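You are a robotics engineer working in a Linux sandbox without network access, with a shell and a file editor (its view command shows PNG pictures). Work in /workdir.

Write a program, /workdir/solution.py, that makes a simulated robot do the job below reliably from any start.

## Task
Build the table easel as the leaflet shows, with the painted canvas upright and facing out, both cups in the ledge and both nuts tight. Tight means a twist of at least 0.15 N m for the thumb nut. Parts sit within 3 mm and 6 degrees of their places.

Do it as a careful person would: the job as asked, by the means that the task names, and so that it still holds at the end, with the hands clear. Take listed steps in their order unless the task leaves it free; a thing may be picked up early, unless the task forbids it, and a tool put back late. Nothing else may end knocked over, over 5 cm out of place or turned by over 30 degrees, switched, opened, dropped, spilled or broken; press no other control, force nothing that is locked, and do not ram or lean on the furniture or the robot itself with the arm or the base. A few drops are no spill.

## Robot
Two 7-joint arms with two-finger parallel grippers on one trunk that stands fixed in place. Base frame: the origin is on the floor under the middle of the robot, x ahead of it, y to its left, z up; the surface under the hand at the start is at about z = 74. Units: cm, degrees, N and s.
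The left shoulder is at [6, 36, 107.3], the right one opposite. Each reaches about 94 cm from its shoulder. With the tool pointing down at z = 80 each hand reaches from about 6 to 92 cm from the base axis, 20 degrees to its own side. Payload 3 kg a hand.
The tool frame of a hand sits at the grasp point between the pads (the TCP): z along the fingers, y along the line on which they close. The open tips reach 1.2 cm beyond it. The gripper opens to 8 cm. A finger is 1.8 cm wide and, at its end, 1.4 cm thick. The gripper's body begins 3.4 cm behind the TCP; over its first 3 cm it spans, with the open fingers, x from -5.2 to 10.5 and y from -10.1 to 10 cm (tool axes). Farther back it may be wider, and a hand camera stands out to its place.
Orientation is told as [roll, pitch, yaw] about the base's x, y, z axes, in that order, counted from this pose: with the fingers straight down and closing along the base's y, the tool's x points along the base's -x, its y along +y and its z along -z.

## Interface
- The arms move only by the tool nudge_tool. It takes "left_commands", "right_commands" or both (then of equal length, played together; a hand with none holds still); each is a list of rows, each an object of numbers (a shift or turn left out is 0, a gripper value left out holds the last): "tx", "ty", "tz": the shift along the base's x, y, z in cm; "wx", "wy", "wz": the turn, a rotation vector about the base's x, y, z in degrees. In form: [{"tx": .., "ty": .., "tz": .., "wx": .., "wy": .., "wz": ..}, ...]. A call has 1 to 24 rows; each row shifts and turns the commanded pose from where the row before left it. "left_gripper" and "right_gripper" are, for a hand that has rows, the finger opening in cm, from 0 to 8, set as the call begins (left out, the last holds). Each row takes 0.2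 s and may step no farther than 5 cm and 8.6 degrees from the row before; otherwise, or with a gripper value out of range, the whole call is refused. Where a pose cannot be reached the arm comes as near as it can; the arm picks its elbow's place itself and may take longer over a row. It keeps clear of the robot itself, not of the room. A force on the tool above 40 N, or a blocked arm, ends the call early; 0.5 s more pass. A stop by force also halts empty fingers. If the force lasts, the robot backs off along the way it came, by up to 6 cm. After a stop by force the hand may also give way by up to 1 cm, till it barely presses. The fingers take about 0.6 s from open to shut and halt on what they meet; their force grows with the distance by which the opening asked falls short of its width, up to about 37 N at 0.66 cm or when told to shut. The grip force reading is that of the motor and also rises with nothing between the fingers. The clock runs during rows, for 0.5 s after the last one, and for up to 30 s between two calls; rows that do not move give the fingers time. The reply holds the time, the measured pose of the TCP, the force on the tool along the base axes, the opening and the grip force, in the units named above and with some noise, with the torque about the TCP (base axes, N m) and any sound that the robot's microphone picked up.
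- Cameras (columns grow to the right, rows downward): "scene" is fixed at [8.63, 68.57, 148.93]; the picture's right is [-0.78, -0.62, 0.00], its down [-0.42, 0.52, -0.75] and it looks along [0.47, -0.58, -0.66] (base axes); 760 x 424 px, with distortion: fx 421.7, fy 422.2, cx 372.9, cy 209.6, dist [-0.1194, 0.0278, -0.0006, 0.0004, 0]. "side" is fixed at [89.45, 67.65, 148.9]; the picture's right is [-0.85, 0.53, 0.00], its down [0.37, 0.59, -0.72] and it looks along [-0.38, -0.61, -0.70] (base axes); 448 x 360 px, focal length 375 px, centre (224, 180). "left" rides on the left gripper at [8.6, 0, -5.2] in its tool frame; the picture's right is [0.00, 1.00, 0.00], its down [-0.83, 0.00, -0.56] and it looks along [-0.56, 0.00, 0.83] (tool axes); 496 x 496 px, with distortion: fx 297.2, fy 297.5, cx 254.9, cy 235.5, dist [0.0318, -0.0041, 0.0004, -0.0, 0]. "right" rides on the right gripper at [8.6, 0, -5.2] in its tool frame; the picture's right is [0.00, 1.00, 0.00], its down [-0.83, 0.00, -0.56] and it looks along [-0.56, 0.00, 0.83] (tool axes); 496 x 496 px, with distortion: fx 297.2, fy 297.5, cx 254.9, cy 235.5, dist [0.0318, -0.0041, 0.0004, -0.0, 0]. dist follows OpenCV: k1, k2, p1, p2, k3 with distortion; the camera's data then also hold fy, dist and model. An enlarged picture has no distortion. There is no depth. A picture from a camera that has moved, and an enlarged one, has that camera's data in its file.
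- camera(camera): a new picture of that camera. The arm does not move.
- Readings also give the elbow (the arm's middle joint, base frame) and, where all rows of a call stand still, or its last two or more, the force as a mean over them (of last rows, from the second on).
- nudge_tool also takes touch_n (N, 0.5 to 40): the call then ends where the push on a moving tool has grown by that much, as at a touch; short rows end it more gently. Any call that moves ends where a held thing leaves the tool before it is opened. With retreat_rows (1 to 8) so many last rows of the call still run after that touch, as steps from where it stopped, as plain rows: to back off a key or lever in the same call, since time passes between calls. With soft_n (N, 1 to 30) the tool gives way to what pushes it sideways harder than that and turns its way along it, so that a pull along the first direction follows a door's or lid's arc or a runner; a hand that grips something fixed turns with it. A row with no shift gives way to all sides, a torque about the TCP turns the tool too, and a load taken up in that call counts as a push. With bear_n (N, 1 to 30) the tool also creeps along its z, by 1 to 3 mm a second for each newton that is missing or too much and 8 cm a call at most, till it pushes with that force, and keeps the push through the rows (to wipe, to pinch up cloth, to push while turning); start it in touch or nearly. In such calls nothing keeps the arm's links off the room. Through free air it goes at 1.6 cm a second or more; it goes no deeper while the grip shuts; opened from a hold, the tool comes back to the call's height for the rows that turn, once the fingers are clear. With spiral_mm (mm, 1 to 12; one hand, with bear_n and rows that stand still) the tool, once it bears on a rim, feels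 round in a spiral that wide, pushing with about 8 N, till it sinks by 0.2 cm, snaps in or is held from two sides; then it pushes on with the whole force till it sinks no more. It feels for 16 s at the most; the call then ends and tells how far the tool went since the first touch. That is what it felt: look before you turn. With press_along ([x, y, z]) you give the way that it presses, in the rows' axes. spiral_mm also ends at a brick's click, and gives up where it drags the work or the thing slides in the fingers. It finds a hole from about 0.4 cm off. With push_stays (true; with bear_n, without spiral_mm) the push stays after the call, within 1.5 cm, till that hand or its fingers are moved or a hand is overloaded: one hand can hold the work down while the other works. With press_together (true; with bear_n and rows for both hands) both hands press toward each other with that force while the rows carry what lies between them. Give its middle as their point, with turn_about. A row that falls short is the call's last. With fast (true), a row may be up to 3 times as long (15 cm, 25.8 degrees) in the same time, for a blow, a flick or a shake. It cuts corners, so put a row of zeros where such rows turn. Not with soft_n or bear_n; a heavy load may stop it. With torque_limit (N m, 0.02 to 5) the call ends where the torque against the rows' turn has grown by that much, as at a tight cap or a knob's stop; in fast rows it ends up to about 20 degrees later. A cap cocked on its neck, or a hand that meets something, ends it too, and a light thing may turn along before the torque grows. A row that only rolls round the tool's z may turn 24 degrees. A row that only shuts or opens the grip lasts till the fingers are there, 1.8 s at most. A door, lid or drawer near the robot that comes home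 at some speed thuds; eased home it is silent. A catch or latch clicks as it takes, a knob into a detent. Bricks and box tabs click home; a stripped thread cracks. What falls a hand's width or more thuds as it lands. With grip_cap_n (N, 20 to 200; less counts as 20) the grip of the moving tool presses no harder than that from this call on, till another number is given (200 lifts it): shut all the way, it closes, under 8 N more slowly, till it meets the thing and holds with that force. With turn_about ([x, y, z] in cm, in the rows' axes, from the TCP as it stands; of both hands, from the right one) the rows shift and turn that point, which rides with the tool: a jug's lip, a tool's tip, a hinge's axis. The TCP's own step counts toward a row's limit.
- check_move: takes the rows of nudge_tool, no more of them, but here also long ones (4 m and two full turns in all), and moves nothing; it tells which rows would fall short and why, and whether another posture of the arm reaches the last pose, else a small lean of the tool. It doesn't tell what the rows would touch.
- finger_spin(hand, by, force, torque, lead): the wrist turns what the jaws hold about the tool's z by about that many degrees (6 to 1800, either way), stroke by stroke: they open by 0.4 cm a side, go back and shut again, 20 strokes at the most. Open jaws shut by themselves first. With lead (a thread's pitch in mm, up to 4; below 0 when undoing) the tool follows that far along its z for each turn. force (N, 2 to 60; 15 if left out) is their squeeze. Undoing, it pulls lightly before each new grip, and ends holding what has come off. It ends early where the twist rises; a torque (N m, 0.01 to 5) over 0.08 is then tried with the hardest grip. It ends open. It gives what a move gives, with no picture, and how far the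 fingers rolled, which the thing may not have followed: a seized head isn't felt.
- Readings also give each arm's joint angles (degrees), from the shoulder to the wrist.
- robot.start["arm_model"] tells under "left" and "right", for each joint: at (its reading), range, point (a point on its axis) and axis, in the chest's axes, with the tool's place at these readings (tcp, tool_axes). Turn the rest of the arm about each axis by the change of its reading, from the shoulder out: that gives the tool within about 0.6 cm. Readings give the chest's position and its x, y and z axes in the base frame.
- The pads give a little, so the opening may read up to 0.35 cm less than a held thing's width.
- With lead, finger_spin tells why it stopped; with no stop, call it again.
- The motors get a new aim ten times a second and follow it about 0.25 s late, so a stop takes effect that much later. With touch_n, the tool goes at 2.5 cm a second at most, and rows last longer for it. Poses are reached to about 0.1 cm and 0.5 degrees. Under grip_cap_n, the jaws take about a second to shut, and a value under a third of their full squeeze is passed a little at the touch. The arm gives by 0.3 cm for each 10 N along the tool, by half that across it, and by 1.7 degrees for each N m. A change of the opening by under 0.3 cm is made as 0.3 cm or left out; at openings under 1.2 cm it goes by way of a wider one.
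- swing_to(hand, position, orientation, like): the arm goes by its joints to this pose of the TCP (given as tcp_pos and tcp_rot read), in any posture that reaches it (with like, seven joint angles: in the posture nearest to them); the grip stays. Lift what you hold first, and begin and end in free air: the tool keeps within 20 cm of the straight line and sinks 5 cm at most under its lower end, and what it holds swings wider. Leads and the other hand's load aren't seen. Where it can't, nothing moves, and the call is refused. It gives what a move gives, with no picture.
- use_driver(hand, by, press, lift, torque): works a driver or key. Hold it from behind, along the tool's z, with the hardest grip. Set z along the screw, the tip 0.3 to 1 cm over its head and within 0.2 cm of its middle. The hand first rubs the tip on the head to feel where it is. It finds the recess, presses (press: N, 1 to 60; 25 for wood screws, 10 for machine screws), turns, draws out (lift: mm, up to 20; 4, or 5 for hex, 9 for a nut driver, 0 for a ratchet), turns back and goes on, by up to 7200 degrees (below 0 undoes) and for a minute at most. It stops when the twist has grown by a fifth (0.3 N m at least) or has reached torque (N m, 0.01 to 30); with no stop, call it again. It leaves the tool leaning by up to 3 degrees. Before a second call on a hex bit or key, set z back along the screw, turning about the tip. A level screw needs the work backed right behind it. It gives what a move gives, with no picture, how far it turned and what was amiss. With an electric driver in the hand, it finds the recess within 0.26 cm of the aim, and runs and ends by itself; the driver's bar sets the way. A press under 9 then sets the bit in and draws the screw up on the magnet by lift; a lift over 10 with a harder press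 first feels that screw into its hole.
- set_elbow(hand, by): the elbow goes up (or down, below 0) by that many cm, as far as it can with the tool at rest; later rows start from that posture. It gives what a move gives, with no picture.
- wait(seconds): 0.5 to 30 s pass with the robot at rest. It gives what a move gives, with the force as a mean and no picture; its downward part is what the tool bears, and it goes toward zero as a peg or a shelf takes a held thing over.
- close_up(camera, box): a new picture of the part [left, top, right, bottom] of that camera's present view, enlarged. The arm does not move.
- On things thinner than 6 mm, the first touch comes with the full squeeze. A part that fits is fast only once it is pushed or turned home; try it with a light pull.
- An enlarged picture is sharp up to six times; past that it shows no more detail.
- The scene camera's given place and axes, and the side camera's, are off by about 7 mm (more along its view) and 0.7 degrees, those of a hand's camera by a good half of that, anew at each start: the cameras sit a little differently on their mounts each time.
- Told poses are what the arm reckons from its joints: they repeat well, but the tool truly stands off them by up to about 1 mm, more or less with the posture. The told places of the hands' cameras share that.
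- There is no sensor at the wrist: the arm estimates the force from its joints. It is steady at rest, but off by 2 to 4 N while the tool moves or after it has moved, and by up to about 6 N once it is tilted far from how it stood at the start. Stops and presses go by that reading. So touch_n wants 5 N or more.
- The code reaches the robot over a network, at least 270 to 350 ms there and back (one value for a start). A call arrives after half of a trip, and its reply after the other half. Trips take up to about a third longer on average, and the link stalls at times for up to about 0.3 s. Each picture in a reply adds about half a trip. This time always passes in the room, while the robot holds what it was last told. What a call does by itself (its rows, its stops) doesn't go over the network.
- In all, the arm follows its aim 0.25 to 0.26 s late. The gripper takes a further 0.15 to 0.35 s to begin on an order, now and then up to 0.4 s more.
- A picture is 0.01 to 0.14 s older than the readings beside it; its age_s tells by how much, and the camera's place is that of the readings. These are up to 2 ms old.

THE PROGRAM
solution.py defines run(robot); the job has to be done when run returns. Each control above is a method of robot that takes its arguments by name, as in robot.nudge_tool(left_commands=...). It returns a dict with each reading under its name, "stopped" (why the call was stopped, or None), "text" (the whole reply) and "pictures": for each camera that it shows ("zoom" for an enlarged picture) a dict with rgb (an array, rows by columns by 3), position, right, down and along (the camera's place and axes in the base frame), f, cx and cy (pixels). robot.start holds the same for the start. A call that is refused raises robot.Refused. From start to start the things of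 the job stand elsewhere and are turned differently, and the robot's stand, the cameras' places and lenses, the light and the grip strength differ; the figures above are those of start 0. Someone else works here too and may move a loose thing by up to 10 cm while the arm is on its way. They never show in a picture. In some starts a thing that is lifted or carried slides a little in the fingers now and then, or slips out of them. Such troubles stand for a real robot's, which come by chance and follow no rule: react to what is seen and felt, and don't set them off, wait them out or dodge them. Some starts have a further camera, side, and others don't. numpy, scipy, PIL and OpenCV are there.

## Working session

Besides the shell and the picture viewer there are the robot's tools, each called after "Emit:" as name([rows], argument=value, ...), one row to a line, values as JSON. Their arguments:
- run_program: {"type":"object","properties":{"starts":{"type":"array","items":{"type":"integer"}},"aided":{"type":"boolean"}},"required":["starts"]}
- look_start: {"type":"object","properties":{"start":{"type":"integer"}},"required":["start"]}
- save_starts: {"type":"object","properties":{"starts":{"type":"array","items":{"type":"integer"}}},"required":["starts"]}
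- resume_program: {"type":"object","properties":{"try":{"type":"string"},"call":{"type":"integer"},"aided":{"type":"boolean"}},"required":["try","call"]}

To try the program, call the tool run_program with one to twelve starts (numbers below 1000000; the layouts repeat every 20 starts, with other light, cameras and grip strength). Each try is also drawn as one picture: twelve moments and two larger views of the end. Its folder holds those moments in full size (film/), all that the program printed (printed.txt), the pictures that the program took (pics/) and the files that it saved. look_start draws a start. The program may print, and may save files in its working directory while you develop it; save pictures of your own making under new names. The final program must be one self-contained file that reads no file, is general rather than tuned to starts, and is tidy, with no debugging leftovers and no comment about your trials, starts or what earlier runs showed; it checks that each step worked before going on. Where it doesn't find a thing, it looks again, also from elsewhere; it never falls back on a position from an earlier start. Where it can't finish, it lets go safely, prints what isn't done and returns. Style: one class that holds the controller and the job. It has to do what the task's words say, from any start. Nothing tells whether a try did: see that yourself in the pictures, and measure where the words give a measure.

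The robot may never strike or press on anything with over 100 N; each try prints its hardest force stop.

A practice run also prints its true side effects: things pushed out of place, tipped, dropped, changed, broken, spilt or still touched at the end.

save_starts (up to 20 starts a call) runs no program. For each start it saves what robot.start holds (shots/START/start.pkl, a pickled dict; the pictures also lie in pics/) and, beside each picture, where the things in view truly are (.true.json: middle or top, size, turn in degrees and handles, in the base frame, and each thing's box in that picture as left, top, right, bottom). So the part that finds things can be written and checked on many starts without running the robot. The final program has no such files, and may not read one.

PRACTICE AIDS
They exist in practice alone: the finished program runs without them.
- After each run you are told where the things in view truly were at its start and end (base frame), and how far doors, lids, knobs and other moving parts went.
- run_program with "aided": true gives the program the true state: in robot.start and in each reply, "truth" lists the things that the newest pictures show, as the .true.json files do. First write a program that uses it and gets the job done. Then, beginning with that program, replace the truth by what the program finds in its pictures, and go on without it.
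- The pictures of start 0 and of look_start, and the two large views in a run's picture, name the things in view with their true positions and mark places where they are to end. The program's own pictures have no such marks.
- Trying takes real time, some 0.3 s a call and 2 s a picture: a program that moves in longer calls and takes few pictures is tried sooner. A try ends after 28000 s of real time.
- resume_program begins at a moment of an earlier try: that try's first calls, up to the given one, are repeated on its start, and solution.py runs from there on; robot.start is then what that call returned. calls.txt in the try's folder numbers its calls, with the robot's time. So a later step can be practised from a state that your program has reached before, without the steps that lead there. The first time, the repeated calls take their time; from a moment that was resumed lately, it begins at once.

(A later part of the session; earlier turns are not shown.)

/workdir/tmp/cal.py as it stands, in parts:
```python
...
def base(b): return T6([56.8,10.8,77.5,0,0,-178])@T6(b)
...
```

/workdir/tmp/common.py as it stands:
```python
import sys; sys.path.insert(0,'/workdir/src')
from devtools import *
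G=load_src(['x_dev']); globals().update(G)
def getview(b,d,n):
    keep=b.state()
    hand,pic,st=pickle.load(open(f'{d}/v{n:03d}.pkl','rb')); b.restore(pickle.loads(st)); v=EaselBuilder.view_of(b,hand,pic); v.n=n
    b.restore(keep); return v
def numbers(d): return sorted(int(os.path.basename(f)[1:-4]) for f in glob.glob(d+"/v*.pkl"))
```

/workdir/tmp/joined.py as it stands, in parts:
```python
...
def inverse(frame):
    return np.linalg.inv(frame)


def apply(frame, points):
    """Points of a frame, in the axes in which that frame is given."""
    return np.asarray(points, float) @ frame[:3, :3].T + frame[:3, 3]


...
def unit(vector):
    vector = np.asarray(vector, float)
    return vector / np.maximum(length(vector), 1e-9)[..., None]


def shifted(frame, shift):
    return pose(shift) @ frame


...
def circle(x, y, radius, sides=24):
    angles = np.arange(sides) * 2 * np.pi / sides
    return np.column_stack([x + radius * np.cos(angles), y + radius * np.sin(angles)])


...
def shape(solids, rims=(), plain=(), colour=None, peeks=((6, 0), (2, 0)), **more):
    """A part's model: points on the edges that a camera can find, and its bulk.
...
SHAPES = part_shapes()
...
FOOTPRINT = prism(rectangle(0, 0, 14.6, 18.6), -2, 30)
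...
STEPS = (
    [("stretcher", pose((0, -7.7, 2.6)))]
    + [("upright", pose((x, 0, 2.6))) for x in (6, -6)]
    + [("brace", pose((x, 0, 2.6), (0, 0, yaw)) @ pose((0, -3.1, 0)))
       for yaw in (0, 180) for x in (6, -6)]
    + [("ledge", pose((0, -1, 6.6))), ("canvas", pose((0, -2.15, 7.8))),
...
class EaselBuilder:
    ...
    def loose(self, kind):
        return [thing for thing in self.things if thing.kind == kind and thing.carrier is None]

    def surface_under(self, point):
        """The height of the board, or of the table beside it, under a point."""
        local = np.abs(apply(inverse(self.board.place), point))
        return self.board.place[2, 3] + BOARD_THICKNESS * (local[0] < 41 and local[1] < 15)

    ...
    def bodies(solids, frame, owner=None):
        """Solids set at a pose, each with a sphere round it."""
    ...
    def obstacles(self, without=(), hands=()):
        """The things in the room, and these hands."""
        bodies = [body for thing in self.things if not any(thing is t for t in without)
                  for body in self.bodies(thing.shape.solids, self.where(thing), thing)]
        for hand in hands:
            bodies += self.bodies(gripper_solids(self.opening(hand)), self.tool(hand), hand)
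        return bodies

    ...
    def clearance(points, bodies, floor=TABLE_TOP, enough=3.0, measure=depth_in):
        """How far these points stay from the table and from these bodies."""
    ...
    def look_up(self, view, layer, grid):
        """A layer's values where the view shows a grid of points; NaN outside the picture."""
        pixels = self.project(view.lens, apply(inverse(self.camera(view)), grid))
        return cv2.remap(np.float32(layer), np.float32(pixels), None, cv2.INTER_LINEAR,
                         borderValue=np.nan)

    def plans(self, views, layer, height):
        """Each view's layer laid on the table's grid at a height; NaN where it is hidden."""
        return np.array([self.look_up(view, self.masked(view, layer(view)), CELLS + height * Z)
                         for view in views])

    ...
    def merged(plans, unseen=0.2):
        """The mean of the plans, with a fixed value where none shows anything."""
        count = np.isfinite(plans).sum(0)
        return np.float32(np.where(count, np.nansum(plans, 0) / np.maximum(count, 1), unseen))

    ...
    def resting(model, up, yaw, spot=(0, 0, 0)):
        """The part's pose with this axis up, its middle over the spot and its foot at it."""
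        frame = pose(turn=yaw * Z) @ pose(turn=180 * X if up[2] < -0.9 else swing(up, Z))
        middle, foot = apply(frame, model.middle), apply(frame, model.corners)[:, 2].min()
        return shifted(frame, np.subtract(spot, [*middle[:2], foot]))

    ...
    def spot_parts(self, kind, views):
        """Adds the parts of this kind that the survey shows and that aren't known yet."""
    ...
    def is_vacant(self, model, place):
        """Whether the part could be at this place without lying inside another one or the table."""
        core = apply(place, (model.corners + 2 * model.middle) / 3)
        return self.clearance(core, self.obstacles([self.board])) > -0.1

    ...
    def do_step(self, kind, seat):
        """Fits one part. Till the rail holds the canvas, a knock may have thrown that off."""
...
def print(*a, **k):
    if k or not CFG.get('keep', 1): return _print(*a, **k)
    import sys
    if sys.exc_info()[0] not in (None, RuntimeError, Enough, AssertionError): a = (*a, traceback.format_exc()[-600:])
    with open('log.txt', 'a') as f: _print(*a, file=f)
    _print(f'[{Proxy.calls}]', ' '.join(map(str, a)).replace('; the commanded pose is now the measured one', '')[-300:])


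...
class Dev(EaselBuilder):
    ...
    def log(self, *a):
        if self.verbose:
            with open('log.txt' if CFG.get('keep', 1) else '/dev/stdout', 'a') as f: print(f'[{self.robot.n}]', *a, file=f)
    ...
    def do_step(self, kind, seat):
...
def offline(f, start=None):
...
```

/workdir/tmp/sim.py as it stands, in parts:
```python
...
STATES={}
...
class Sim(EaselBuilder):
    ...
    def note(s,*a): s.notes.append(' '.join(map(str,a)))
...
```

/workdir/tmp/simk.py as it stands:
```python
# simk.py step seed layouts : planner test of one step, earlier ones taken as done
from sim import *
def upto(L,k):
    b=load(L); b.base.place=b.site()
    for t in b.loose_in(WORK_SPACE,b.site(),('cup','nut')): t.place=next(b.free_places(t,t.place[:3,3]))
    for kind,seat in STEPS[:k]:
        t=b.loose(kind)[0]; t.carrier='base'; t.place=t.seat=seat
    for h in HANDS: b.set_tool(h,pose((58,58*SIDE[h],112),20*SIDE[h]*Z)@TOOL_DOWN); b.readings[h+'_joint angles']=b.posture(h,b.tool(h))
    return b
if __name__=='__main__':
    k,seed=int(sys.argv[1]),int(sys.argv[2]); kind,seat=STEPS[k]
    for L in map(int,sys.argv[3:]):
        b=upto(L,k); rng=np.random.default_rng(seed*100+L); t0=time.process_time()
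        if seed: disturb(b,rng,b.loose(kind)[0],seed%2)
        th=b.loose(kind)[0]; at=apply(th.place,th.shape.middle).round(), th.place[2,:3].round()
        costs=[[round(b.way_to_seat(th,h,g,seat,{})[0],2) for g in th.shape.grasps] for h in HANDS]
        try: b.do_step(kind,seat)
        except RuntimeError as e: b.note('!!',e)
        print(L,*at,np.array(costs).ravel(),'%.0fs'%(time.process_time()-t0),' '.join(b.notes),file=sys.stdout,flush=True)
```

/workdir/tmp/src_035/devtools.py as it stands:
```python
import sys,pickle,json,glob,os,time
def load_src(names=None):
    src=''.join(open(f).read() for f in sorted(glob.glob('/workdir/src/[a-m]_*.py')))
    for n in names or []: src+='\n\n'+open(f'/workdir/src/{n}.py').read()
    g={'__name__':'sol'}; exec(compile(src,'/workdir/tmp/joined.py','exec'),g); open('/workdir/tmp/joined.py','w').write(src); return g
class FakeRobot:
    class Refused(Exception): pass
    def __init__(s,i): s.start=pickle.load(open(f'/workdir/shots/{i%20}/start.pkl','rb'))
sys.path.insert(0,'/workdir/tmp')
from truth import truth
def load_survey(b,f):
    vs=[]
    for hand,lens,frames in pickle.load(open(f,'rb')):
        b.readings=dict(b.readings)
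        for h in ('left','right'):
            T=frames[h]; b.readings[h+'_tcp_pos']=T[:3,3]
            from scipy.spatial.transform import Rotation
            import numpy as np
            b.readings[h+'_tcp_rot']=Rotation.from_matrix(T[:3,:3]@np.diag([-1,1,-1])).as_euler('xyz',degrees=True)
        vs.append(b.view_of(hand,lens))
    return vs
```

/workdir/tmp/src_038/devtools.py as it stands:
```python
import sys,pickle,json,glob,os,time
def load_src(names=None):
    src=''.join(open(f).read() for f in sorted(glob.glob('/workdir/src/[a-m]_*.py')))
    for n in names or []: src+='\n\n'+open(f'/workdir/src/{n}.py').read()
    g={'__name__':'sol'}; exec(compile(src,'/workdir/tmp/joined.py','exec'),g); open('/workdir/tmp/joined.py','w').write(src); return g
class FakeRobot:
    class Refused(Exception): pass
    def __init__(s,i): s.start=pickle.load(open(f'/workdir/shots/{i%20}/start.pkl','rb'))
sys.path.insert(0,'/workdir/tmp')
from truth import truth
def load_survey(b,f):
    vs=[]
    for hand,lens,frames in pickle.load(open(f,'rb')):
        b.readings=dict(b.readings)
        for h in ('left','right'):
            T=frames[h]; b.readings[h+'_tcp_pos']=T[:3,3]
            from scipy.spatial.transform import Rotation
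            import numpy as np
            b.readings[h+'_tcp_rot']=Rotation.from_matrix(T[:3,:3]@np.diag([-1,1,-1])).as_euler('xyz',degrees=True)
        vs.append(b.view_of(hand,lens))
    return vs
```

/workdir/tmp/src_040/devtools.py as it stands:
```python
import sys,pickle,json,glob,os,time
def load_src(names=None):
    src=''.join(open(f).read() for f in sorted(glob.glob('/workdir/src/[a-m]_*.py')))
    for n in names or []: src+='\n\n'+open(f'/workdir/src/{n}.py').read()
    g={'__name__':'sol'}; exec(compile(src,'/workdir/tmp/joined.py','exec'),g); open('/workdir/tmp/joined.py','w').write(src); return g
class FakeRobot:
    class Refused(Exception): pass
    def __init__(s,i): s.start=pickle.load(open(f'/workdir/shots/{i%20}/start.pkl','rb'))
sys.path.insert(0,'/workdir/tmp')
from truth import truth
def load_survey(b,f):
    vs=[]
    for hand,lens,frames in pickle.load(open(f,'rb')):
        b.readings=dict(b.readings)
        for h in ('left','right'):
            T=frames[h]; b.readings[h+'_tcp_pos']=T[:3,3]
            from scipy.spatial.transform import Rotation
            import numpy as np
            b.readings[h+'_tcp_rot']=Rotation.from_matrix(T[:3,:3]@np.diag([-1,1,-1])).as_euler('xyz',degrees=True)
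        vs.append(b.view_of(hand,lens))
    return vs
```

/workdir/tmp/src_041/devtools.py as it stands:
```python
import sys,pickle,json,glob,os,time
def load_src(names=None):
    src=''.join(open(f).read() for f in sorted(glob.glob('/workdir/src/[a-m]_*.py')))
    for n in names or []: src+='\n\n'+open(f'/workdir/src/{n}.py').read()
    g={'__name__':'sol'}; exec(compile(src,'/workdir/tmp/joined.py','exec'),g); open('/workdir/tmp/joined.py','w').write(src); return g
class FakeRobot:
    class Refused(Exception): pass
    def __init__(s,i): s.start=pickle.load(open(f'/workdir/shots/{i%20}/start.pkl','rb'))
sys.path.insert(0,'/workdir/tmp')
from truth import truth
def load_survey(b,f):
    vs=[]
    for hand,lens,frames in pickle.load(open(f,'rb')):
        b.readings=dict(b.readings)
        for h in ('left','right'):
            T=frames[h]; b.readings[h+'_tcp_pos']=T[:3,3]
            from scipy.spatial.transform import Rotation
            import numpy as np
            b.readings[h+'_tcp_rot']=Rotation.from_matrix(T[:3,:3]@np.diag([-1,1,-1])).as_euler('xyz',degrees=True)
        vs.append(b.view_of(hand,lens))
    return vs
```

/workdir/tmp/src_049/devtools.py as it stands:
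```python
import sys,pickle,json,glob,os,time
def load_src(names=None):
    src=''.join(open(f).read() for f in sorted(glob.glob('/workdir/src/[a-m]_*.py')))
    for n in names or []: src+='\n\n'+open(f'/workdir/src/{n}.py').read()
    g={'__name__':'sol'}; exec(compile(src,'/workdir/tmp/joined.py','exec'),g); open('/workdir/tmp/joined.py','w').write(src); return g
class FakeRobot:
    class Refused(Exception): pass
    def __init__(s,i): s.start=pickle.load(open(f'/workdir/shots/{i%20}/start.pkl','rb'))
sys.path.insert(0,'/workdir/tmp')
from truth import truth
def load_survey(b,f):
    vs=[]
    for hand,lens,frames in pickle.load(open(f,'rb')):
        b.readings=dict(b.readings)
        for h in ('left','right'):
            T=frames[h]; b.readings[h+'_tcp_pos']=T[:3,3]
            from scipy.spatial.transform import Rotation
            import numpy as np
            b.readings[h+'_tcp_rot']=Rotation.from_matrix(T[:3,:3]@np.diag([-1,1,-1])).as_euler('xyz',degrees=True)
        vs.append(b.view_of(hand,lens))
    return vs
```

```bash
cd /workdir/tmp; export OMP_NUM_THREADS=1; cat > q1.py <<'E'
from common import *
d='/workdir/runs/050_start278'
b=offline(d+'/state_-1.pkl')
views=[getview(b,d,n) for n in (5,8,11,16,19,22)]
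b.things=[t for t in b.things if t.kind not in('nut','cup','cloth','holder')]
og=b.fit_guess
def fg(kind,place,views):
    r=og(kind,place,views); print(kind,place[:3,3].round(1),'->',r.place[:3,3].round(1),'sup %.2f found %.1f exp %.1f'%(r.support,r.found,r.expected),np.round(r.supports,2), b.is_vacant(SHAPES[kind],r.place)); return r
b.fit_guess=fg
om=b.matches
def m(*a,**k):
    r=om(*a,**k); print([(round(float(v),2),s.round(1)) for v,y,s in r]); return r
b.matches=m
b.spot_parts('nut',views)
print([t.place[:3,3] for t in b.loose('nut')])
im=cv2.resize(np.uint8(b.table*255),None,fx=2,fy=2)
plan=b.merged(b.plans(views,lambda v:v.warm,75.8))
cv2.imwrite('a.png',np.dstack([cv2.resize(np.uint8(b.table*80),None,fx=2,fy=2)]+[cv2.resize(np.uint8(plan*255),None,fx=2,fy=2)]*2)[::-1,::-1])
E
python3 q1.py
```

```text
[(0.62, array([42.8,  3.8,  0. ])), (0.59, array([ 39.3, -42.8,   0. ])), (0.57, array([ 36.5, -43.8,   0. ])), (0.57, array([ 41.4, -40.7,   0. ])), (0.55, array([ 33.3, -43.1,   0. ])), (0.55, array([ 36.2, -32.6,   0. ])), (0.51, array([ 94.6, -51.8,   0. ]))]
nut [42.8  3.8 74.9] -> [42.7  4.  74.8] sup 0.69 found 283.4 exp 409.9 [0.87 0.94 0.28] True
nut [ 39.3 -42.8  74. ] -> [ 39.2 -43.   74. ] sup 0.35 found 48.5 exp 138.9 [0.35 0.   0.  ] True
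nut [ 36.5 -43.8  74. ] -> [ 36.5 -44.1  74. ] sup 0.34 found 48.5 exp 140.9 [0.34 0.   0.  ] True
nut [ 41.4 -40.7  74. ] -> [ 41.2 -40.8  74. ] sup 0.46 found 64.2 exp 140.9 [0.46 0.   0.  ] True
nut [ 33.3 -43.1  74. ] -> [ 33.8 -43.4  74. ] sup 0.30 found 42.4 exp 140.9 [0.3 0.  0. ] True
nut [ 36.2 -32.6  74. ] -> [ 36.  -32.8  74. ] sup 0.38 found 52.5 exp 138.9 [0.38 0.   0.  ] True
nut [ 94.6 -51.8  74. ] -> [ 94.8 -52.2  74.7] sup 0.59 found 47.8 exp 80.5 [0.   0.59 0.  ] True
[array([42.68,  3.99, 74.84]), array([ 94.82, -52.21,  74.65])]
```

View /workdir/tmp/a.png

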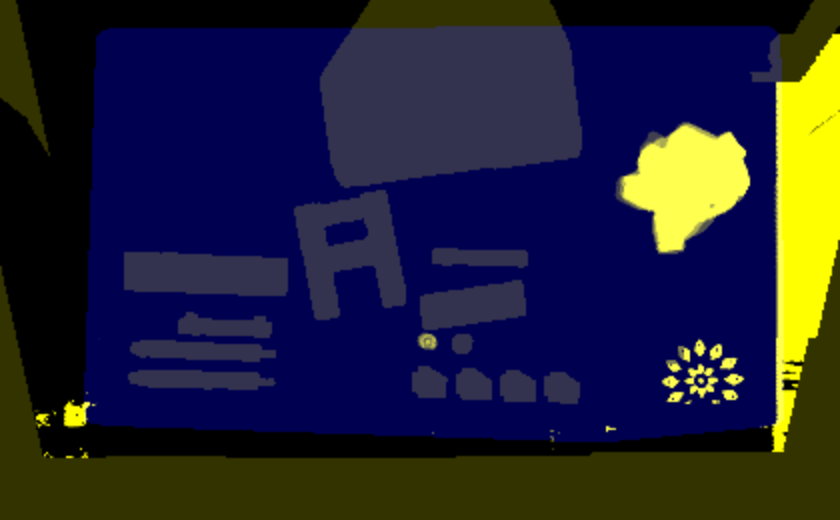

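```bash
cd /workdir/tmp; cat views.py; python3 views.py 050_start278 3 5 8 11 16 19 22; cp a.png b.png; python3 q1.py > /dev/null
```

```text
# views.py RUN cols n1 n2 ... : montage of views (overlay if there is one)
import sys,glob,pickle,os,cv2,numpy as np
d=sorted(glob.glob(f'/workdir/runs/{sys.argv[1]}*'))[-1]; cols=int(sys.argv[2]); ims=[]; S=min(560,1680//cols)
for n in sys.argv[3:]:
    f=f'{d}/o{int(n):03d}.png'
    im=cv2.imread(f) if os.path.exists(f) else pickle.load(open(f'{d}/v{int(n):03d}.pkl','rb'))[1]['rgb'][:,:,::-1]
    im=cv2.resize(np.ascontiguousarray(im[::-1,::-1]),(S,S),interpolation=cv2.INTER_AREA); cv2.putText(im,n,(3,14),0,.5,(0,0,255)); ims.append(im)
while len(ims)%cols: ims.append(ims[0]*0)
cv2.imwrite('/workdir/tmp/a.png',np.vstack([np.hstack(ims[i:i+cols]) for i in range(0,len(ims),cols)]))
```

View /workdir/tmp/b.png

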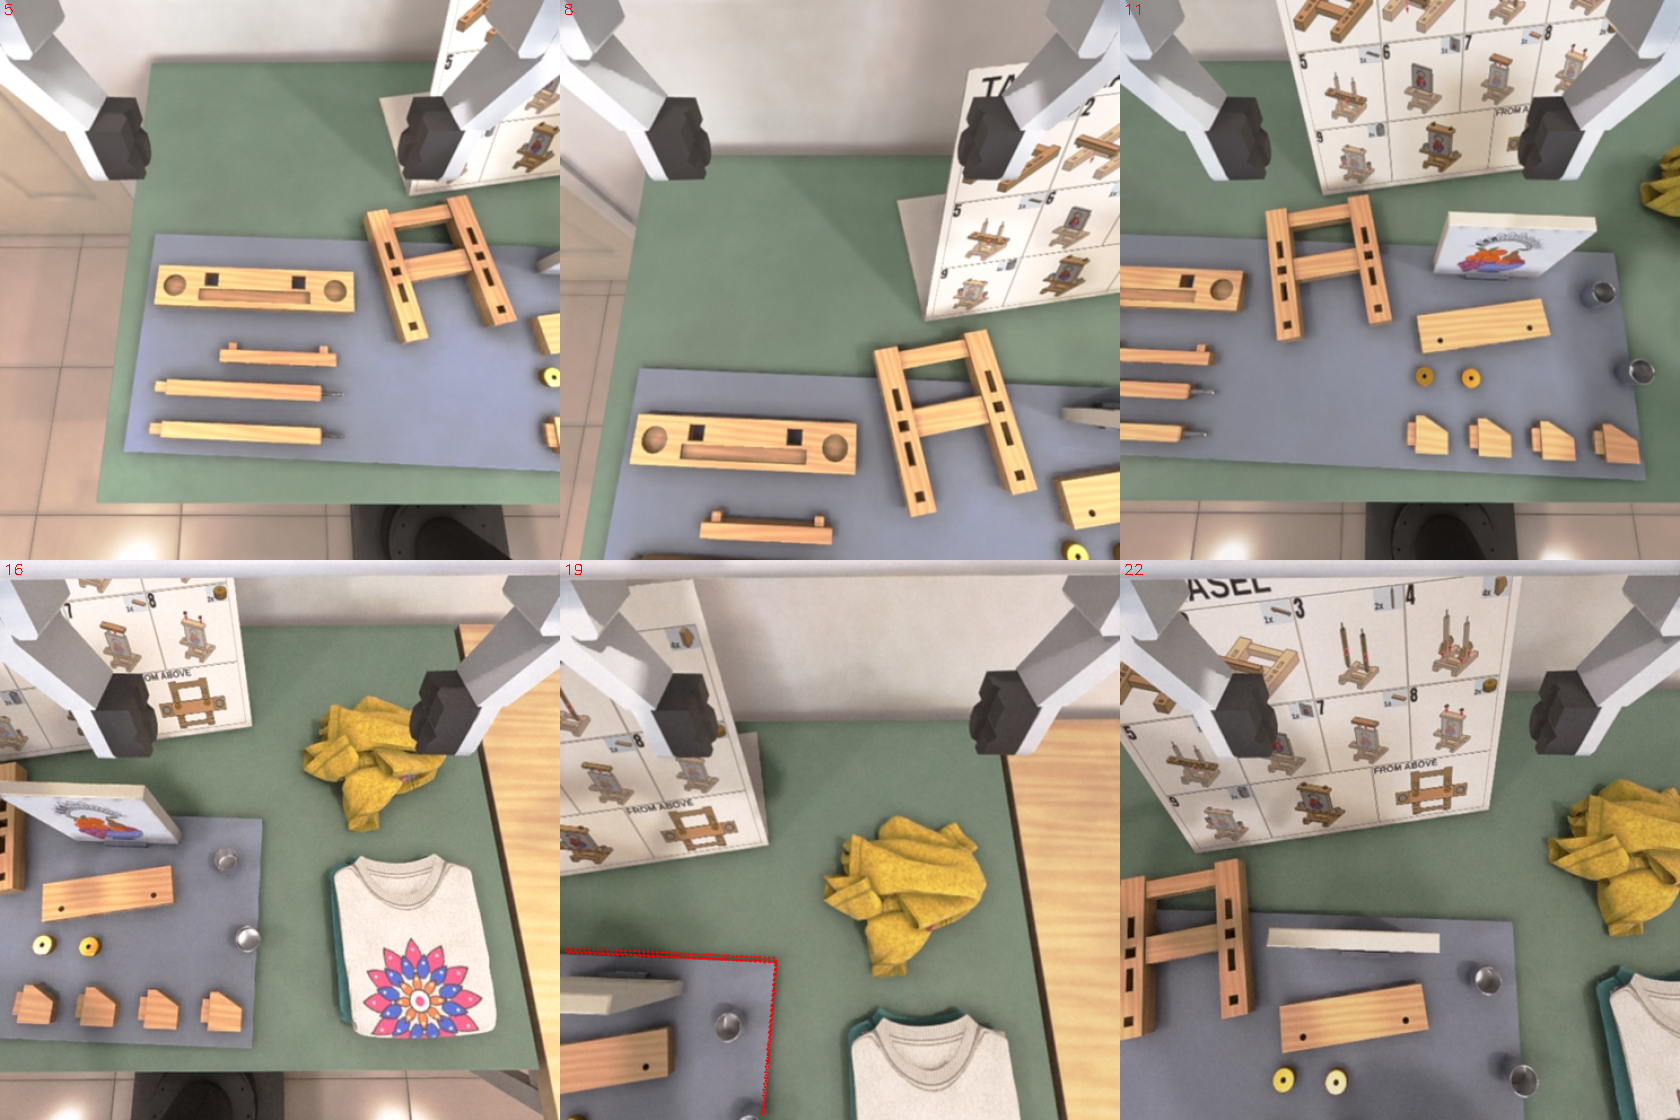

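```bash
cd /workdir/tmp; export OMP_NUM_THREADS=1; cat > q2.py <<'E'
from common import *
import glob
for d in ['/workdir/runs/050_start278']+sorted(glob.glob('/workdir/runs/044_start*')):
  try:
    b=offline(d+'/state_-1.pkl')
  except Exception as e: print(d,e); continue
  ns=numbers(d)[:6]
  views=[getview(b,d,n) for n in ns]
  spots=[t.place[:3,3] for t in b.loose('nut')]
  if '278' in d: spots[1]=np.array([43.3,10.1,74.9])
  for s in spots:
    out=[]
    for v in views:
        pts=np.array([[(s[0]+x,s[1]+y,76.1) for x,y in circle(0,0,0.75,12)]])
        rgb=np.float32(v.lens['rgb']*b.gains[v.hand])
        c=[np.nanmedian(b.look_up(v,rgb[...,k],pts)) for k in range(3)]
        if np.isfinite(c[0]): out.append('%3d %3d %3d (%.2f %.2f)'%(*c,np.log(c[0]/c[2]),c[0]/c[1]))
    print(d[-3:],' | '.join(out))
E
python3 q2.py 2>/dev/null
```

```text
278 229 166  61 (1.32 1.38) | 215 181  78 (1.00 1.18) | 198 197 150 (0.28 1.00)
278 252 254 154 (0.49 0.99) | 252 254 137 (0.61 0.99) | 169 126  43 (1.35 1.34) | 176 173 124 (0.35 1.02) | 180 164  77 (0.85 1.10)
156 219 159  56 (1.36 1.38) | 150 114  36 (1.41 1.31) | 222 151  54 (1.41 1.47) | 261 188  69 (1.32 1.39)
156 249 246 188 (0.28 1.01) | 186 143  48 (1.35 1.30) | 228 156  59 (1.35 1.46) | 252 245 138 (0.60 1.03) | 261 202  77 (1.21 1.29)
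183 118  86  23 (1.62 1.38) | 178 136  45 (1.36 1.31) | 226 154  54 (1.42 1.46)
183 118  85  22 (1.65 1.39) | 158 121  37 (1.44 1.31) | 263 253 130 (0.70 1.04)
191 174 130  44 (1.36 1.34) | 274 264 147 (0.62 1.04) | 290 264 125 (0.84 1.10)
191 244 191  73 (1.20 1.28) | 200 142  45 (1.48 1.41) | 293 290 199 (0.39 1.01)
195 175 123  41 (1.45 1.42) | 129  97  27 (1.56 1.33) | 125  94  25 (1.58 1.33) | 243 234 118 (0.72 1.04)
195 123  93  26 (1.53 1.33) | 153 118  37 (1.42 1.29) | 242 209  88 (1.00 1.15) | 244 233 119 (0.72 1.05)
207 160 118  38 (1.42 1.35) | 140 104  31 (1.50 1.35) | 187 140  46 (1.39 1.34) | 190 138  47 (1.39 1.38)
207 242 238 213 (0.12 1.01) | 139 106  32 (1.44 1.32) | 137 101  29 (1.53 1.35) | 127  91  25 (1.62 1.39) | 172 129  42 (1.41 1.33)
225 291 269 140 (0.73 1.08) | 138  99  29 (1.56 1.39) | 266 226  90 (1.08 1.18)
225 190 141  48 (1.37 1.34) | 267 260 175 (0.42 1.03) | 267 258 119 (0.81 1.04)
244 176 128  42 (1.41 1.37) | 144 109  34 (1.44 1.32) | 237 161  57 (1.42 1.47) | 200 142  48 (1.42 1.41)
244 225 233 243 (-0.08 0.96) | 138 104  32 (1.44 1.32) | 125  90  27 (1.53 1.38) | 107  75  20 (1.64 1.43) | 153 117  37 (1.42 1.31)
249 255 192  79 (1.17 1.33) | 222 149  50 (1.49 1.49) | 267 180  64 (1.43 1.48) | 288 273 149 (0.66 1.06)
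249 219 184  83 (0.96 1.19) | 247 233 158 (0.44 1.06) | 148 114  41 (1.27 1.30) | 245 165  59 (1.42 1.48) | 268 188  71 (1.32 1.43)
250 149 113  37 (1.38 1.32) | 124  91  26 (1.55 1.35) | 100  71  18 (1.69 1.41) | 151 115  36 (1.42 1.31)
250 222 218 140 (0.46 1.02) | 158 118  38 (1.40 1.33) | 227 184  73 (1.13 1.23) | 228 211  91 (0.92 1.08)
253 149 113  37 (1.37 1.31) | 132  95  28 (1.53 1.39) | 178 131  43 (1.40 1.36) | 187 137  45 (1.42 1.37)
253 241 181  72 (1.20 1.33) | 262 192  73 (1.27 1.36) | 135 101  32 (1.44 1.34) | 269 266 162 (0.51 1.01)
254 211 157  51 (1.41 1.34) | 146 103  27 (1.68 1.42) | 131  91  23 (1.72 1.44) | 268 205  79 (1.22 1.30)
254 145 103  27 (1.67 1.41) | 182 135  42 (1.46 1.34) | 204 144  47 (1.45 1.42)
257 267 249 118 (0.82 1.07) | 153 113  33 (1.52 1.35) | 284 274 144 (0.68 1.04)
257 130  95  27 (1.57 1.37) | 174 131  41 (1.43 1.33) | 261 178  63 (1.41 1.46)
```

```bash
cd /workdir/tmp; cat sim.py; cat ed.py; cat ../src/b_motion.py
```

```text
# planner-level simulation: sim.py [seed] layouts...
from common import *
import re
STATES={}
for f in sorted(glob.glob('/workdir/runs/*/state_-1.pkl')):
    STATES[int(re.search(r'_start(\d+)',f).group(1))%20]=f
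class Sim(EaselBuilder):
    restore=Dev.restore
    notes=None
    def note(s,*a): s.notes.append(' '.join(map(str,a)))
    def set_tool(s,hand,T):
        s.readings[hand+'_tcp_pos']=T[:3,3].copy()
        s.readings[hand+'_tcp_rot']=Rotation.from_matrix(T[:3,:3]@np.diag([-1,1,-1])).as_euler('xyz',degrees=True)
    def follow(s,hand,path,step=0,grip=None,rest=0,**o):
        if grip is not None: s.readings[hand+'_opening']=min(8,grip) if grip else s.width
        if len(path):
            s.set_tool(hand,path[-1]); q=s.posture(hand,path[-1])
            if q is not None: s.readings[hand+"_joint angles"]=q
        s.calls+=1
    def act(s,control,**a):
        if control=='swing_to': s.set_tool(a['hand'],pose(a['position'],a['orientation'])@TOOL_DOWN)
        if control=='finger_spin':
            th=s.held(a['hand'])
            return 'torque'
    def can_follow(s,hand,path): return True
    def snap(s,*a,**k): return None
    def locate(s,*a,**k): pass
    def check_hold(s,hand): pass
    def find_swung(s,hand): pass
    def check_way_round(s,*a): pass
    def find_front(s,*a): pass
    def find_seat(s,kind,seat,*a): return seat
    def find_easel(s,*a,**k): return True
    def inspect(s,thing): thing.place=thing.seat
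    def take(s,hand,thing,hold):
        s.width=hold.width; t=s.where(thing)@hold.frame
        s.note(hand[0].upper()+('h' if thing.carrier else '')+':'+thing.kind[:3]) 
        super().take(hand,thing,hold)
    def set_down(s,*a):
        s.note('down'); super().set_down(*a)
    def way_cost(s): pass
def load(L):
    o=offline(STATES[L]); b=Sim(o.robot); b.restore(o.state()); b.notes=[]; b.calls=0
    b.bias={h:np.eye(4) for h in HANDS}
    T=truth(L)
    for name,kind,up in (('dipper cup','cup',Z),('upright','upright',Y)):
        for t in T:
            if t['name']==name and b.missing(kind) and all(length(apply(u.place,u.shape.middle)[:2]-t['centre'][:2])>2 for u in b.loose(kind)):
                c=np.array([*t['centre'][:2],0.]); c[2]=b.surface_under(c)
                b.add_thing(kind,b.resting(SHAPES[kind],up,183 if kind=='upright' else 0,c))
    return b
def disturb(b,rng,thing,anyrest):
    for _ in range(50):
        c=apply(thing.place,thing.shape.middle); a=rng.uniform(0,6.28); r=rng.uniform(3,10)
        spot=c+r*np.array([np.cos(a),np.sin(a),0]); spot[2]=b.surface_under(spot)
        up=thing.shape.rests[rng.integers(len(thing.shape.rests))] if anyrest else max(thing.shape.rests,key=lambda ax:thing.place[2,:3]@ax)
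        yaw=heading(pose(turn=swing(thing.place[:3,:3]@up,Z))@thing.place@inverse(b.resting(thing.shape,up,0)))
        pl=b.resting(thing.shape,up,rng.uniform(0,360) if anyrest else yaw+rng.uniform(-30,30),spot)
        pts=apply(pl,b.part_points[thing.kind])
        pl=shifted(pl,(max(b.surface_under(p) for p in apply(pl,thing.shape.corners))-spot[2])*Z)
        if b.clearance(pts,b.obstacles([thing,b.board]),0)>(0.3 if anyrest else 1) and (np.abs(apply(inverse(b.board.place),spot))[:2]<(42,19)).all():
            thing.place=pl; return
def simulate(L,seed=0,stop=None):
    b=load(L); rng=np.random.default_rng(seed*100+L); t0=time.process_time(); bad=0; worst=0
    for n,(name,f,a) in enumerate([('base',b.position_base,())]+[(k,b.do_step,(k,s)) for k,s in STEPS]):
        if seed and name!='canvas' and b.loose(name):
            r=rng.random()
            if r<.5: disturb(b,rng,b.loose(name)[0],r<.25)
        if stop==n-1: return b
        t1=time.process_time()
        try: f(*a); b.note('|')
        except RuntimeError as e:
            b.note(f'\n   !!{n-1} {name}: {e}',[(apply(t.place,t.shape.middle).round(1),t.place[2,:3].round(1)) for t in b.loose(name)],'\n'); bad+=1
            for h in HANDS:
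                if b.held(h): b.held(h).carrier=None; t=None
                b.set_tool(h,pose((58,58*SIDE[h],112),20*SIDE[h]*Z)@TOOL_DOWN)
            if name=='base': b.base.place=b.site()
            elif not b.seated(a[1]):
                t=b.loose(name)[0]; t.carrier='base'; t.place=t.seat=a[1]
        worst=max(worst,time.process_time()-t1)
    print(f'L{L} s{seed} bad={bad} {time.process_time()-t0:.0f}s max {worst:.0f}s',' '.join(b.notes) if bad or os.environ.get('V') else 'downs=%d'%b.notes.count('down'),flush=True)
if __name__=='__main__':
    for L in map(int,sys.argv[2:]): simulate(L,int(sys.argv[1]))
def sub(p,*pairs):
    p='/workdir/src/'+p+'.py'
    s=open(p).read()
    for a,b in zip(pairs[::2],pairs[1::2]):
        assert a in s,(p,a)
        s=s.replace(a,b)
    open(p,'w').write(s)
def cut(p,start,end,new):
    p='/workdir/src/'+p+'.py'
    s=open(p).read()
    a=s.index(start); b=s.index(end,a) if end else len(s)
    open(p,'w').write(s[:a]+new+s[b:])


def new_thing(kind, place, carrier=None, model=None, parts=()):
    """A thing's place counts from its carrier: the room (None), a hand or "base".

    parts: the known things that it stands for or belongs to, and that so can't hide it.
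    """
    return Record(kind=kind, shape=model or SHAPES[kind], place=place, carrier=carrier, seat=None,
                  parts=parts)


class EaselBuilder:
    """The controller and the job. A step that goes wrong raises RuntimeError and is tried again."""

    def __init__(self, robot):
        self.robot = robot
        self.readings = robot.start
        self.bias = {hand: np.eye(4) for hand in HANDS}
        self.arms = robot.start["arm_model"]
        self.chest = np.array(robot.start["chest position"])
        self.lens = {hand: robot.start["pictures"][hand] for hand in HANDS}
        self.mount = {hand: inverse(self.tool(hand)) @ self.told_camera(self.lens[hand])
                      for hand in HANDS}
        self.mount_error = {hand: np.eye(4) for hand in HANDS}
        self.gains = {hand: self.white_balance(self.lens[hand]["rgb"]) for hand in HANDS}
        self.body_points = surface_points(HAND_BODY)
        self.finger_points = surface_points(gripper_solids(0)[1:4:2], 0.4)
        self.part_points = {kind: surface_points(SHAPES[kind].solids) for kind in SHAPES}
        self.random = np.random.default_rng(0)
        self.calibrated = set()
        self.holds_used = []
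        self.holds_failed = []
        self.things = []
        self.base = None
        self.board = None
        self.table = None

    # ------------------------------------------------------------ what is where

    def tool(self, hand):
        """A hand's pose as read, kept in step with the camera's place in its last picture."""
        frame = pose(self.readings[f"{hand}_tcp_pos"])
        angles = self.readings[f"{hand}_tcp_rot"]
        frame[:3, :3] = Rotation.from_euler("xyz", angles, degrees=True).as_matrix()
        return frame @ TOOL_DOWN @ self.bias[hand]

    def opening(self, hand):
        return self.readings[f"{hand}_opening"]

    def add_thing(self, kind, place, model=None):
        self.things.append(new_thing(kind, place, model=model))
        return self.things[-1]

    def forget(self, thing):
        self.things = [other for other in self.things if other is not thing]

    def frame(self, carrier, view=None):
        """A carrier's pose, now or when the view was taken."""
        if carrier in HANDS:
            return view.frames[carrier] if view else self.tool(carrier)
        return self.base.place if carrier == "base" else np.eye(4)

    def where(self, thing):
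        return self.frame(thing.carrier) @ thing.place

    def hand_to(self, carrier, thing):
        """Lets a thing ride with another carrier from where it is now."""
        thing.place = inverse(self.frame(carrier)) @ self.where(thing)
        thing.carrier = carrier

    def held(self, hand):
        return next((thing for thing in self.things if thing.carrier == hand), None)

    def loose(self, kind):
        return [thing for thing in self.things if thing.kind == kind and thing.carrier is None]

    def surface_under(self, point):
        """The height of the board, or of the table beside it, under a point."""
        local = np.abs(apply(inverse(self.board.place), point))
        return self.board.place[2, 3] + BOARD_THICKNESS * (local[0] < 41 and local[1] < 15)

    # ------------------------------------------------------------ reach and clearance

    def arm_pose(self, hand, joints):
        """The tool's pose and each joint's point and axis at these joint angles."""
        arm = self.arms[hand]
        frame, points, axes = pose(self.chest), [], []
        for point, axis, angle in zip(arm["point"], arm["axis"], joints - arm["at"]):
            points.append(apply(frame, point))
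            axes.append(frame[:3, :3] @ axis)
            turn = pose(turn=np.multiply(axis, angle))
            turn[:3, 3] = point - turn[:3, :3] @ point
            frame = frame @ turn
        tool = frame_of(arm["tcp"], arm["tool_axes"][2], arm["tool_axes"][0])
        return frame @ tool, np.array(points), np.array(axes)

    def lean_and_yaw(self, hand, tool):
        """Splits the tool's turn into a lean and a yaw within the last joint's range."""
        lean = swing(-Z, tool[:3, 2])
        yaw = heading(pose(turn=-lean) @ tool @ TOOL_DOWN)
        out = tool[:3, 3] - 20 * tool[:3, 2] - self.arms[hand]["point"][0]
        bearing = np.degrees(np.arctan2(out[1], out[0]))
        middle = bearing + SIDE[hand] * np.mean(self.arms[hand]["range"][6])
        return lean, middle + (yaw - middle + 180) % 360 - 180, bearing

    def posture(self, hand, tool):
        """Joint angles with the elbow up that reach this pose, or None."""
        low, high = np.transpose(self.arms[hand]["range"]) + np.array([[6], [-6]])
        low[3] += 28
        lean, yaw, bearing = self.lean_and_yaw(hand, tool)
        easy = np.array([-SIDE[hand] * bearing, 15, 0, 110, 0, 55, SIDE[hand] * (yaw - bearing)])
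        if not low[6] - 12 < easy[6] < high[6] + 12:
            return None
        joints, last_miss = np.clip(easy, low, high), np.inf
        for step in range(45):
            aim = pose(turn=-lean * max(0, 1 - step / 8)) @ tool
            now, points, axes = self.arm_pose(hand, joints)
            shift, turn = difference(now, placed_at(aim, tool[:3, 3]))
            if step > 10 and length(shift) < 0.1 and length(turn) < 0.3:
                return joints
            if step % 4 == 0:
                if step > 12 and length(shift) > max(1, 0.9 * last_miss):
                    break
                last_miss = length(shift)
            jacobian = np.vstack([np.radians(np.cross(axes, now[:3, 3] - points)).T, axes.T / 2])
            solver = jacobian.T @ np.linalg.inv(jacobian @ jacobian.T + 0.002 * np.eye(6))
            comfort = (np.clip(joints, low + 15, high - 15) - joints) * 0.5 + (easy - joints) * 0.03
            comfort *= step < 25
            change = solver @ (np.r_[shift, turn / 2] - jacobian @ comfort) + comfort
            joints = np.clip(joints + change / max(1, np.abs(change).max() / 15), low, high)
        return None

    def strain(self, hand, tools, bodies=()):
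        """A cost for how awkward these poses are for the arm; infinite out of reach."""
        low, high = np.transpose(self.arms[hand]["range"])
        worst = 0
        for tool in tools:
            joints = self.posture(hand, tool)
            if joints is None:
                return np.inf
            play = np.minimum(joints - low, high - joints) - [0, 0, 0, 30, 0, 0, 0]
            _, points, axes = self.arm_pose(hand, joints)
            forearm = np.concatenate([np.linspace(points[3], points[5], 12), points[6:],
                                      points[5] + np.outer([-3, 3], axes[5])])
            room = self.clearance(forearm, bodies, enough=9, measure=distance_to)
            if room < 5.5:
                return np.inf
            worst = max(worst, (np.clip(1 - play / 35, 0, 1) ** 2).sum() + abs(joints[2]) / 100
                        + (9 - room) ** 2 / 8)
        return worst

    def hand_points(self, opening):
        """Points on the hand's surface at this opening, in its tool frame."""
        finger = self.finger_points + opening / 2 * Y
        return np.concatenate([self.body_points, finger, finger * [1, -1, 1]])

    @staticmethod
    def bodies(solids, frame, owner=None):
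        """Solids set at a pose, each with a sphere round it."""
        result = []
        for body in solids:
            corners = apply(frame, body.corners)
            middle = corners.mean(0)
            result.append(Record(planes=body.planes @ inverse(frame), corners=corners, owner=owner,
                                 middle=middle, radius=length(corners - middle).max()))
        return result

    def obstacles(self, without=(), hands=()):
        """The things in the room, and these hands."""
        bodies = [body for thing in self.things if not any(thing is t for t in without)
                  for body in self.bodies(thing.shape.solids, self.where(thing), thing)]
        for hand in hands:
            bodies += self.bodies(gripper_solids(self.opening(hand)), self.tool(hand), hand)
        return bodies

    @staticmethod
    def clearance(points, bodies, floor=TABLE_TOP, enough=3.0, measure=depth_in):
        """How far these points stay from the table and from these bodies."""
        least = min(enough, points[:, 2].min() - floor)
        low, high = points.min(0) - enough, points.max(0) + enough
        for body in bodies:
            if (body.corners.max(0) > low).all() and (body.corners.min(0) < high).all():
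                near = points[length(points - body.middle) < body.radius + enough]
                if len(near):
                    least = min(least, measure(body.planes, near).min())
        return least

    # ------------------------------------------------------------ moving

    def act(self, control, **arguments):
        """Calls a control of the robot; returns why it stopped, if it did."""
        try:
            reply = getattr(self.robot, control)(**arguments)
        except self.robot.Refused as refusal:
            raise RuntimeError(f"{control} was refused: {refusal}") from refusal
        self.readings = {**self.readings, **reply}
        return reply["stopped"]

    def rows(self, hand, path, step=np.inf, turn_step=np.inf):
        """The shifts and turns that take the tool through these poses."""
        rows, last = [], self.tool(hand)
        for goal in path:
            shift, turn = difference(last, goal)
            count = int(max(length(shift) / step, length(turn) / turn_step)) + 1
            values = (np.r_[shift, turn] / count).tolist()
            rows += [dict(zip(("tx", "ty", "tz", "wx", "wy", "wz"), values))] * count
            last = goal
        return rows

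    def follow(self, hand, path, step=3.5, grip=None, rest=2, **options):
        """Takes the tool through these poses; returns why it stopped, if it did."""
        rows = self.rows(hand, path, step, 7) + [{"tz": 0.0}] * rest
        if grip is not None:
            options[f"{hand}_gripper"] = float(min(grip, 8))
        for first in range(0, len(rows), 24):
            stopped = self.act("nudge_tool", **{f"{hand}_commands": rows[first:first + 24]},
                               **options)
            if stopped:
                return stopped
        return None

    def can_follow(self, hand, path):
        """Asks the robot whether the arm reaches all of these poses."""
        rows = self.rows(hand, path[::-(len(path) // 24 + 1)][::-1])
        return "would fall short" not in self.robot.check_move(**{f"{hand}_commands": rows})["text"]

    def settle(self, hand, goal):
        """Takes out the small error that a move leaves."""
        for _ in range(3):
            shift, turn = difference(self.tool(hand), goal)
            if length(shift) < 0.035 and length(turn) < 0.2:
                break
            self.follow(hand, [goal], step=1)

    def route(self, hand, start, goal, height):
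        """Poses that rise to a height, cross over while turning, and come down on the goal."""
        lean0, yaw0, bearing = self.lean_and_yaw(hand, start)
        lean1, yaw1, _ = self.lean_and_yaw(hand, goal)
        wound = bearing + SIDE[hand] * self.readings[f"{hand}_joint angles"][6]
        yaw0 += 360 * round((wound - yaw0) / 360)
        first, last = (np.maximum(t[:3, 3], [-np.inf, -np.inf, height]) for t in (start, goal))
        count = int(max(length(last - first) / 3.3,
                        (abs(yaw1 - yaw0) + length(lean1 - lean0)) / 6.8)) + 1
        across = [pose(first + (last - first) * s, lean0 + (lean1 - lean0) * s)
                  @ pose(turn=(yaw0 + (yaw1 - yaw0) * s) * Z) @ TOOL_DOWN
                  for s in np.linspace(0, 1, count + 1)]
        return self.line(start, across[0]) + across[1:] + self.line(across[-1], goal)

    @staticmethod
    def line(start, goal):
        """Poses on the straight way to a goal, a row apart."""
        count = int((length(goal[:3, 3] - start[:3, 3]) + 3.1) / 3.2)
        return [between(start, goal, (k + 1) / count) for k in range(count)]

    def clear_routes(self, hand, goal, opening):
        """Routes that touch nothing known, the low and roomy ones first."""
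        start, load, points = self.tool(hand), self.held(hand), self.hand_points(opening)
        if load:
            points = np.concatenate([points, apply(load.place, self.part_points[load.kind])])
        bodies = self.obstacles([load], [OTHER[hand]])
        ends = [(end, self.clearance(apply(end, points), bodies) - 0.15) for end in (start, goal)]

        def is_clear(tool, tight):
            needed = 2.5
            for end, room in ends:
                shift, turn = difference(end, tool)
                away = length(shift[:2] if tight else shift) + length(turn) / 10
                needed = min(needed, min(room, 0.2 if tight else room) + 0.1 * away)
            return self.clearance(apply(tool, points), bodies) >= needed

        steps = [7 * X, -7 * X, 7 * Y, -7 * Y, 15 * SIDE[hand] * Y]
        detours = ([(start, goal)] * 2 + [(shifted(start, step), goal) for step in steps]
                   + [(start, shifted(goal, step)) for step in steps])
        heights = [0, *np.arange(min(start[2, 3], goal[2, 3]) + 4, 135, 4)]
        for number, (first, last) in enumerate(detours):
            paths = (self.line(start, first) + self.route(hand, first, last, height)
                     + self.line(last, goal) for height in heights)
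            yield from itertools.islice(
                (path for path in paths if all(is_clear(tool, number > 0) for tool in path)), 3)

    def travel(self, hand, goal, grip=None):
        """Goes to a pose by the first clear route that the arm can follow."""
        routes = self.clear_routes(hand, goal, max(self.opening(hand), min(grip or 0, 8)))
        path = next((path for path in routes if self.can_follow(hand, path)), None)
        if not path:
            raise RuntimeError(f"the {hand} hand has no clear route")
        stopped = self.follow(hand, path, grip=grip)
        shift, turn = difference(self.tool(hand), goal)
        if stopped or length(shift) > 1 or length(turn) > 4:
            raise RuntimeError(f"the {hand} hand did not arrive ({stopped or 'out of reach'})")

    def park(self, hand):
        """Puts a hand out of the other one's way, with its elbow up."""
        position, yaw = (58, 58 * SIDE[hand], 112), 20 * SIDE[hand]
        goal = pose(position, yaw * Z) @ TOOL_DOWN
        joints = self.posture(hand, goal)
        try:
            if length(self.tool(hand)[:3, 3] - position) > 3:
                self.travel(hand, goal)
        except RuntimeError:
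            self.move(hand, shifted(self.tool(hand), max(0, 110 - self.tool(hand)[2, 3]) * Z))
        if np.abs(joints - self.readings[f"{hand}_joint angles"]).max() > 20:
            self.act("swing_to", hand=hand, position=list(position), orientation=[0, 0, yaw],
                     like=joints.tolist())
```

```bash
cd /workdir/tmp; export OMP_NUM_THREADS=1; cat > simb.py <<'E'
# simb.py step n0 n1 [rests]: one part of the step anywhere in any rest
from simk import *
k=int(sys.argv[1]); kind,seat=STEPS[k]
RESTS={'brace':[X,-X,-Y,-Z,unit([0,3,-1.8])]}.get(kind,SHAPES[kind].rests)
if len(sys.argv)>4: RESTS=[RESTS[int(c)] for c in sys.argv[4]]
Ls=sorted(STATES)
for n in (range(int(sys.argv[2]),int(sys.argv[3])) if sys.argv[3]!='-' else map(int,sys.argv[2].split(','))):
    L=Ls[n%len(Ls)]; b=upto(L,k); rng=np.random.default_rng(n); t0=time.process_time()
    th=b.loose(kind)[0]; up=RESTS[rng.integers(len(RESTS))]
    for _ in range(500):
        spot=apply(b.board.place,(rng.uniform(-40,40),rng.uniform(-17,15),0)); spot[2]=b.surface_under(spot)
        pl=b.resting(th.shape,up,rng.uniform(0,360),spot)
        pl=shifted(pl,(max(b.surface_under(p) for p in apply(pl,th.shape.corners))-spot[2])*Z)
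        if b.clearance(apply(pl,b.part_points[kind]),b.obstacles([th,b.board]),0)>0.3 and b.clearance(apply(pl,b.part_points[kind]),b.bodies([FOOTPRINT],b.base.place),0)>0: break
    th.place=pl
    rel=apply(inverse(b.base.place),spot)[:2].round()
    try: b.do_step(kind,seat)
    except RuntimeError as e: b.note('!!',e)
    print(n,'L',L,up.round(1),spot[:2].round(),'rel',rel,'%.0fs'%(time.process_time()-t0),' '.join(b.notes),file=sys.stdout,flush=True)
E
(timeout 500 python3 simb.py 6 0 20 234 > sb_old1.txt 2>&1 &); timeout 500 python3 simb.py 6 20 40 234 > sb_old2.txt 2>&1; cat sb_old1.txt sb_old2.txt
```

```text
0 L 0 [ 0.   0.9 -0.5] [37. 25.] rel [-15. -15.] 317s L:bra down L:bra down L:bra down L:bra down !! there is no way to take the brace
20 L 0 [ 0.   0.9 -0.5] [40. 10.] rel [ -0. -12.] 256s R:bra down L:bra down L:bra down L:bra down !! there is no way to take the brace
21 L 1 [-0. -1. -0.] [65. -2.] rel [11. 10.] 19s R:bra down L:bra
```

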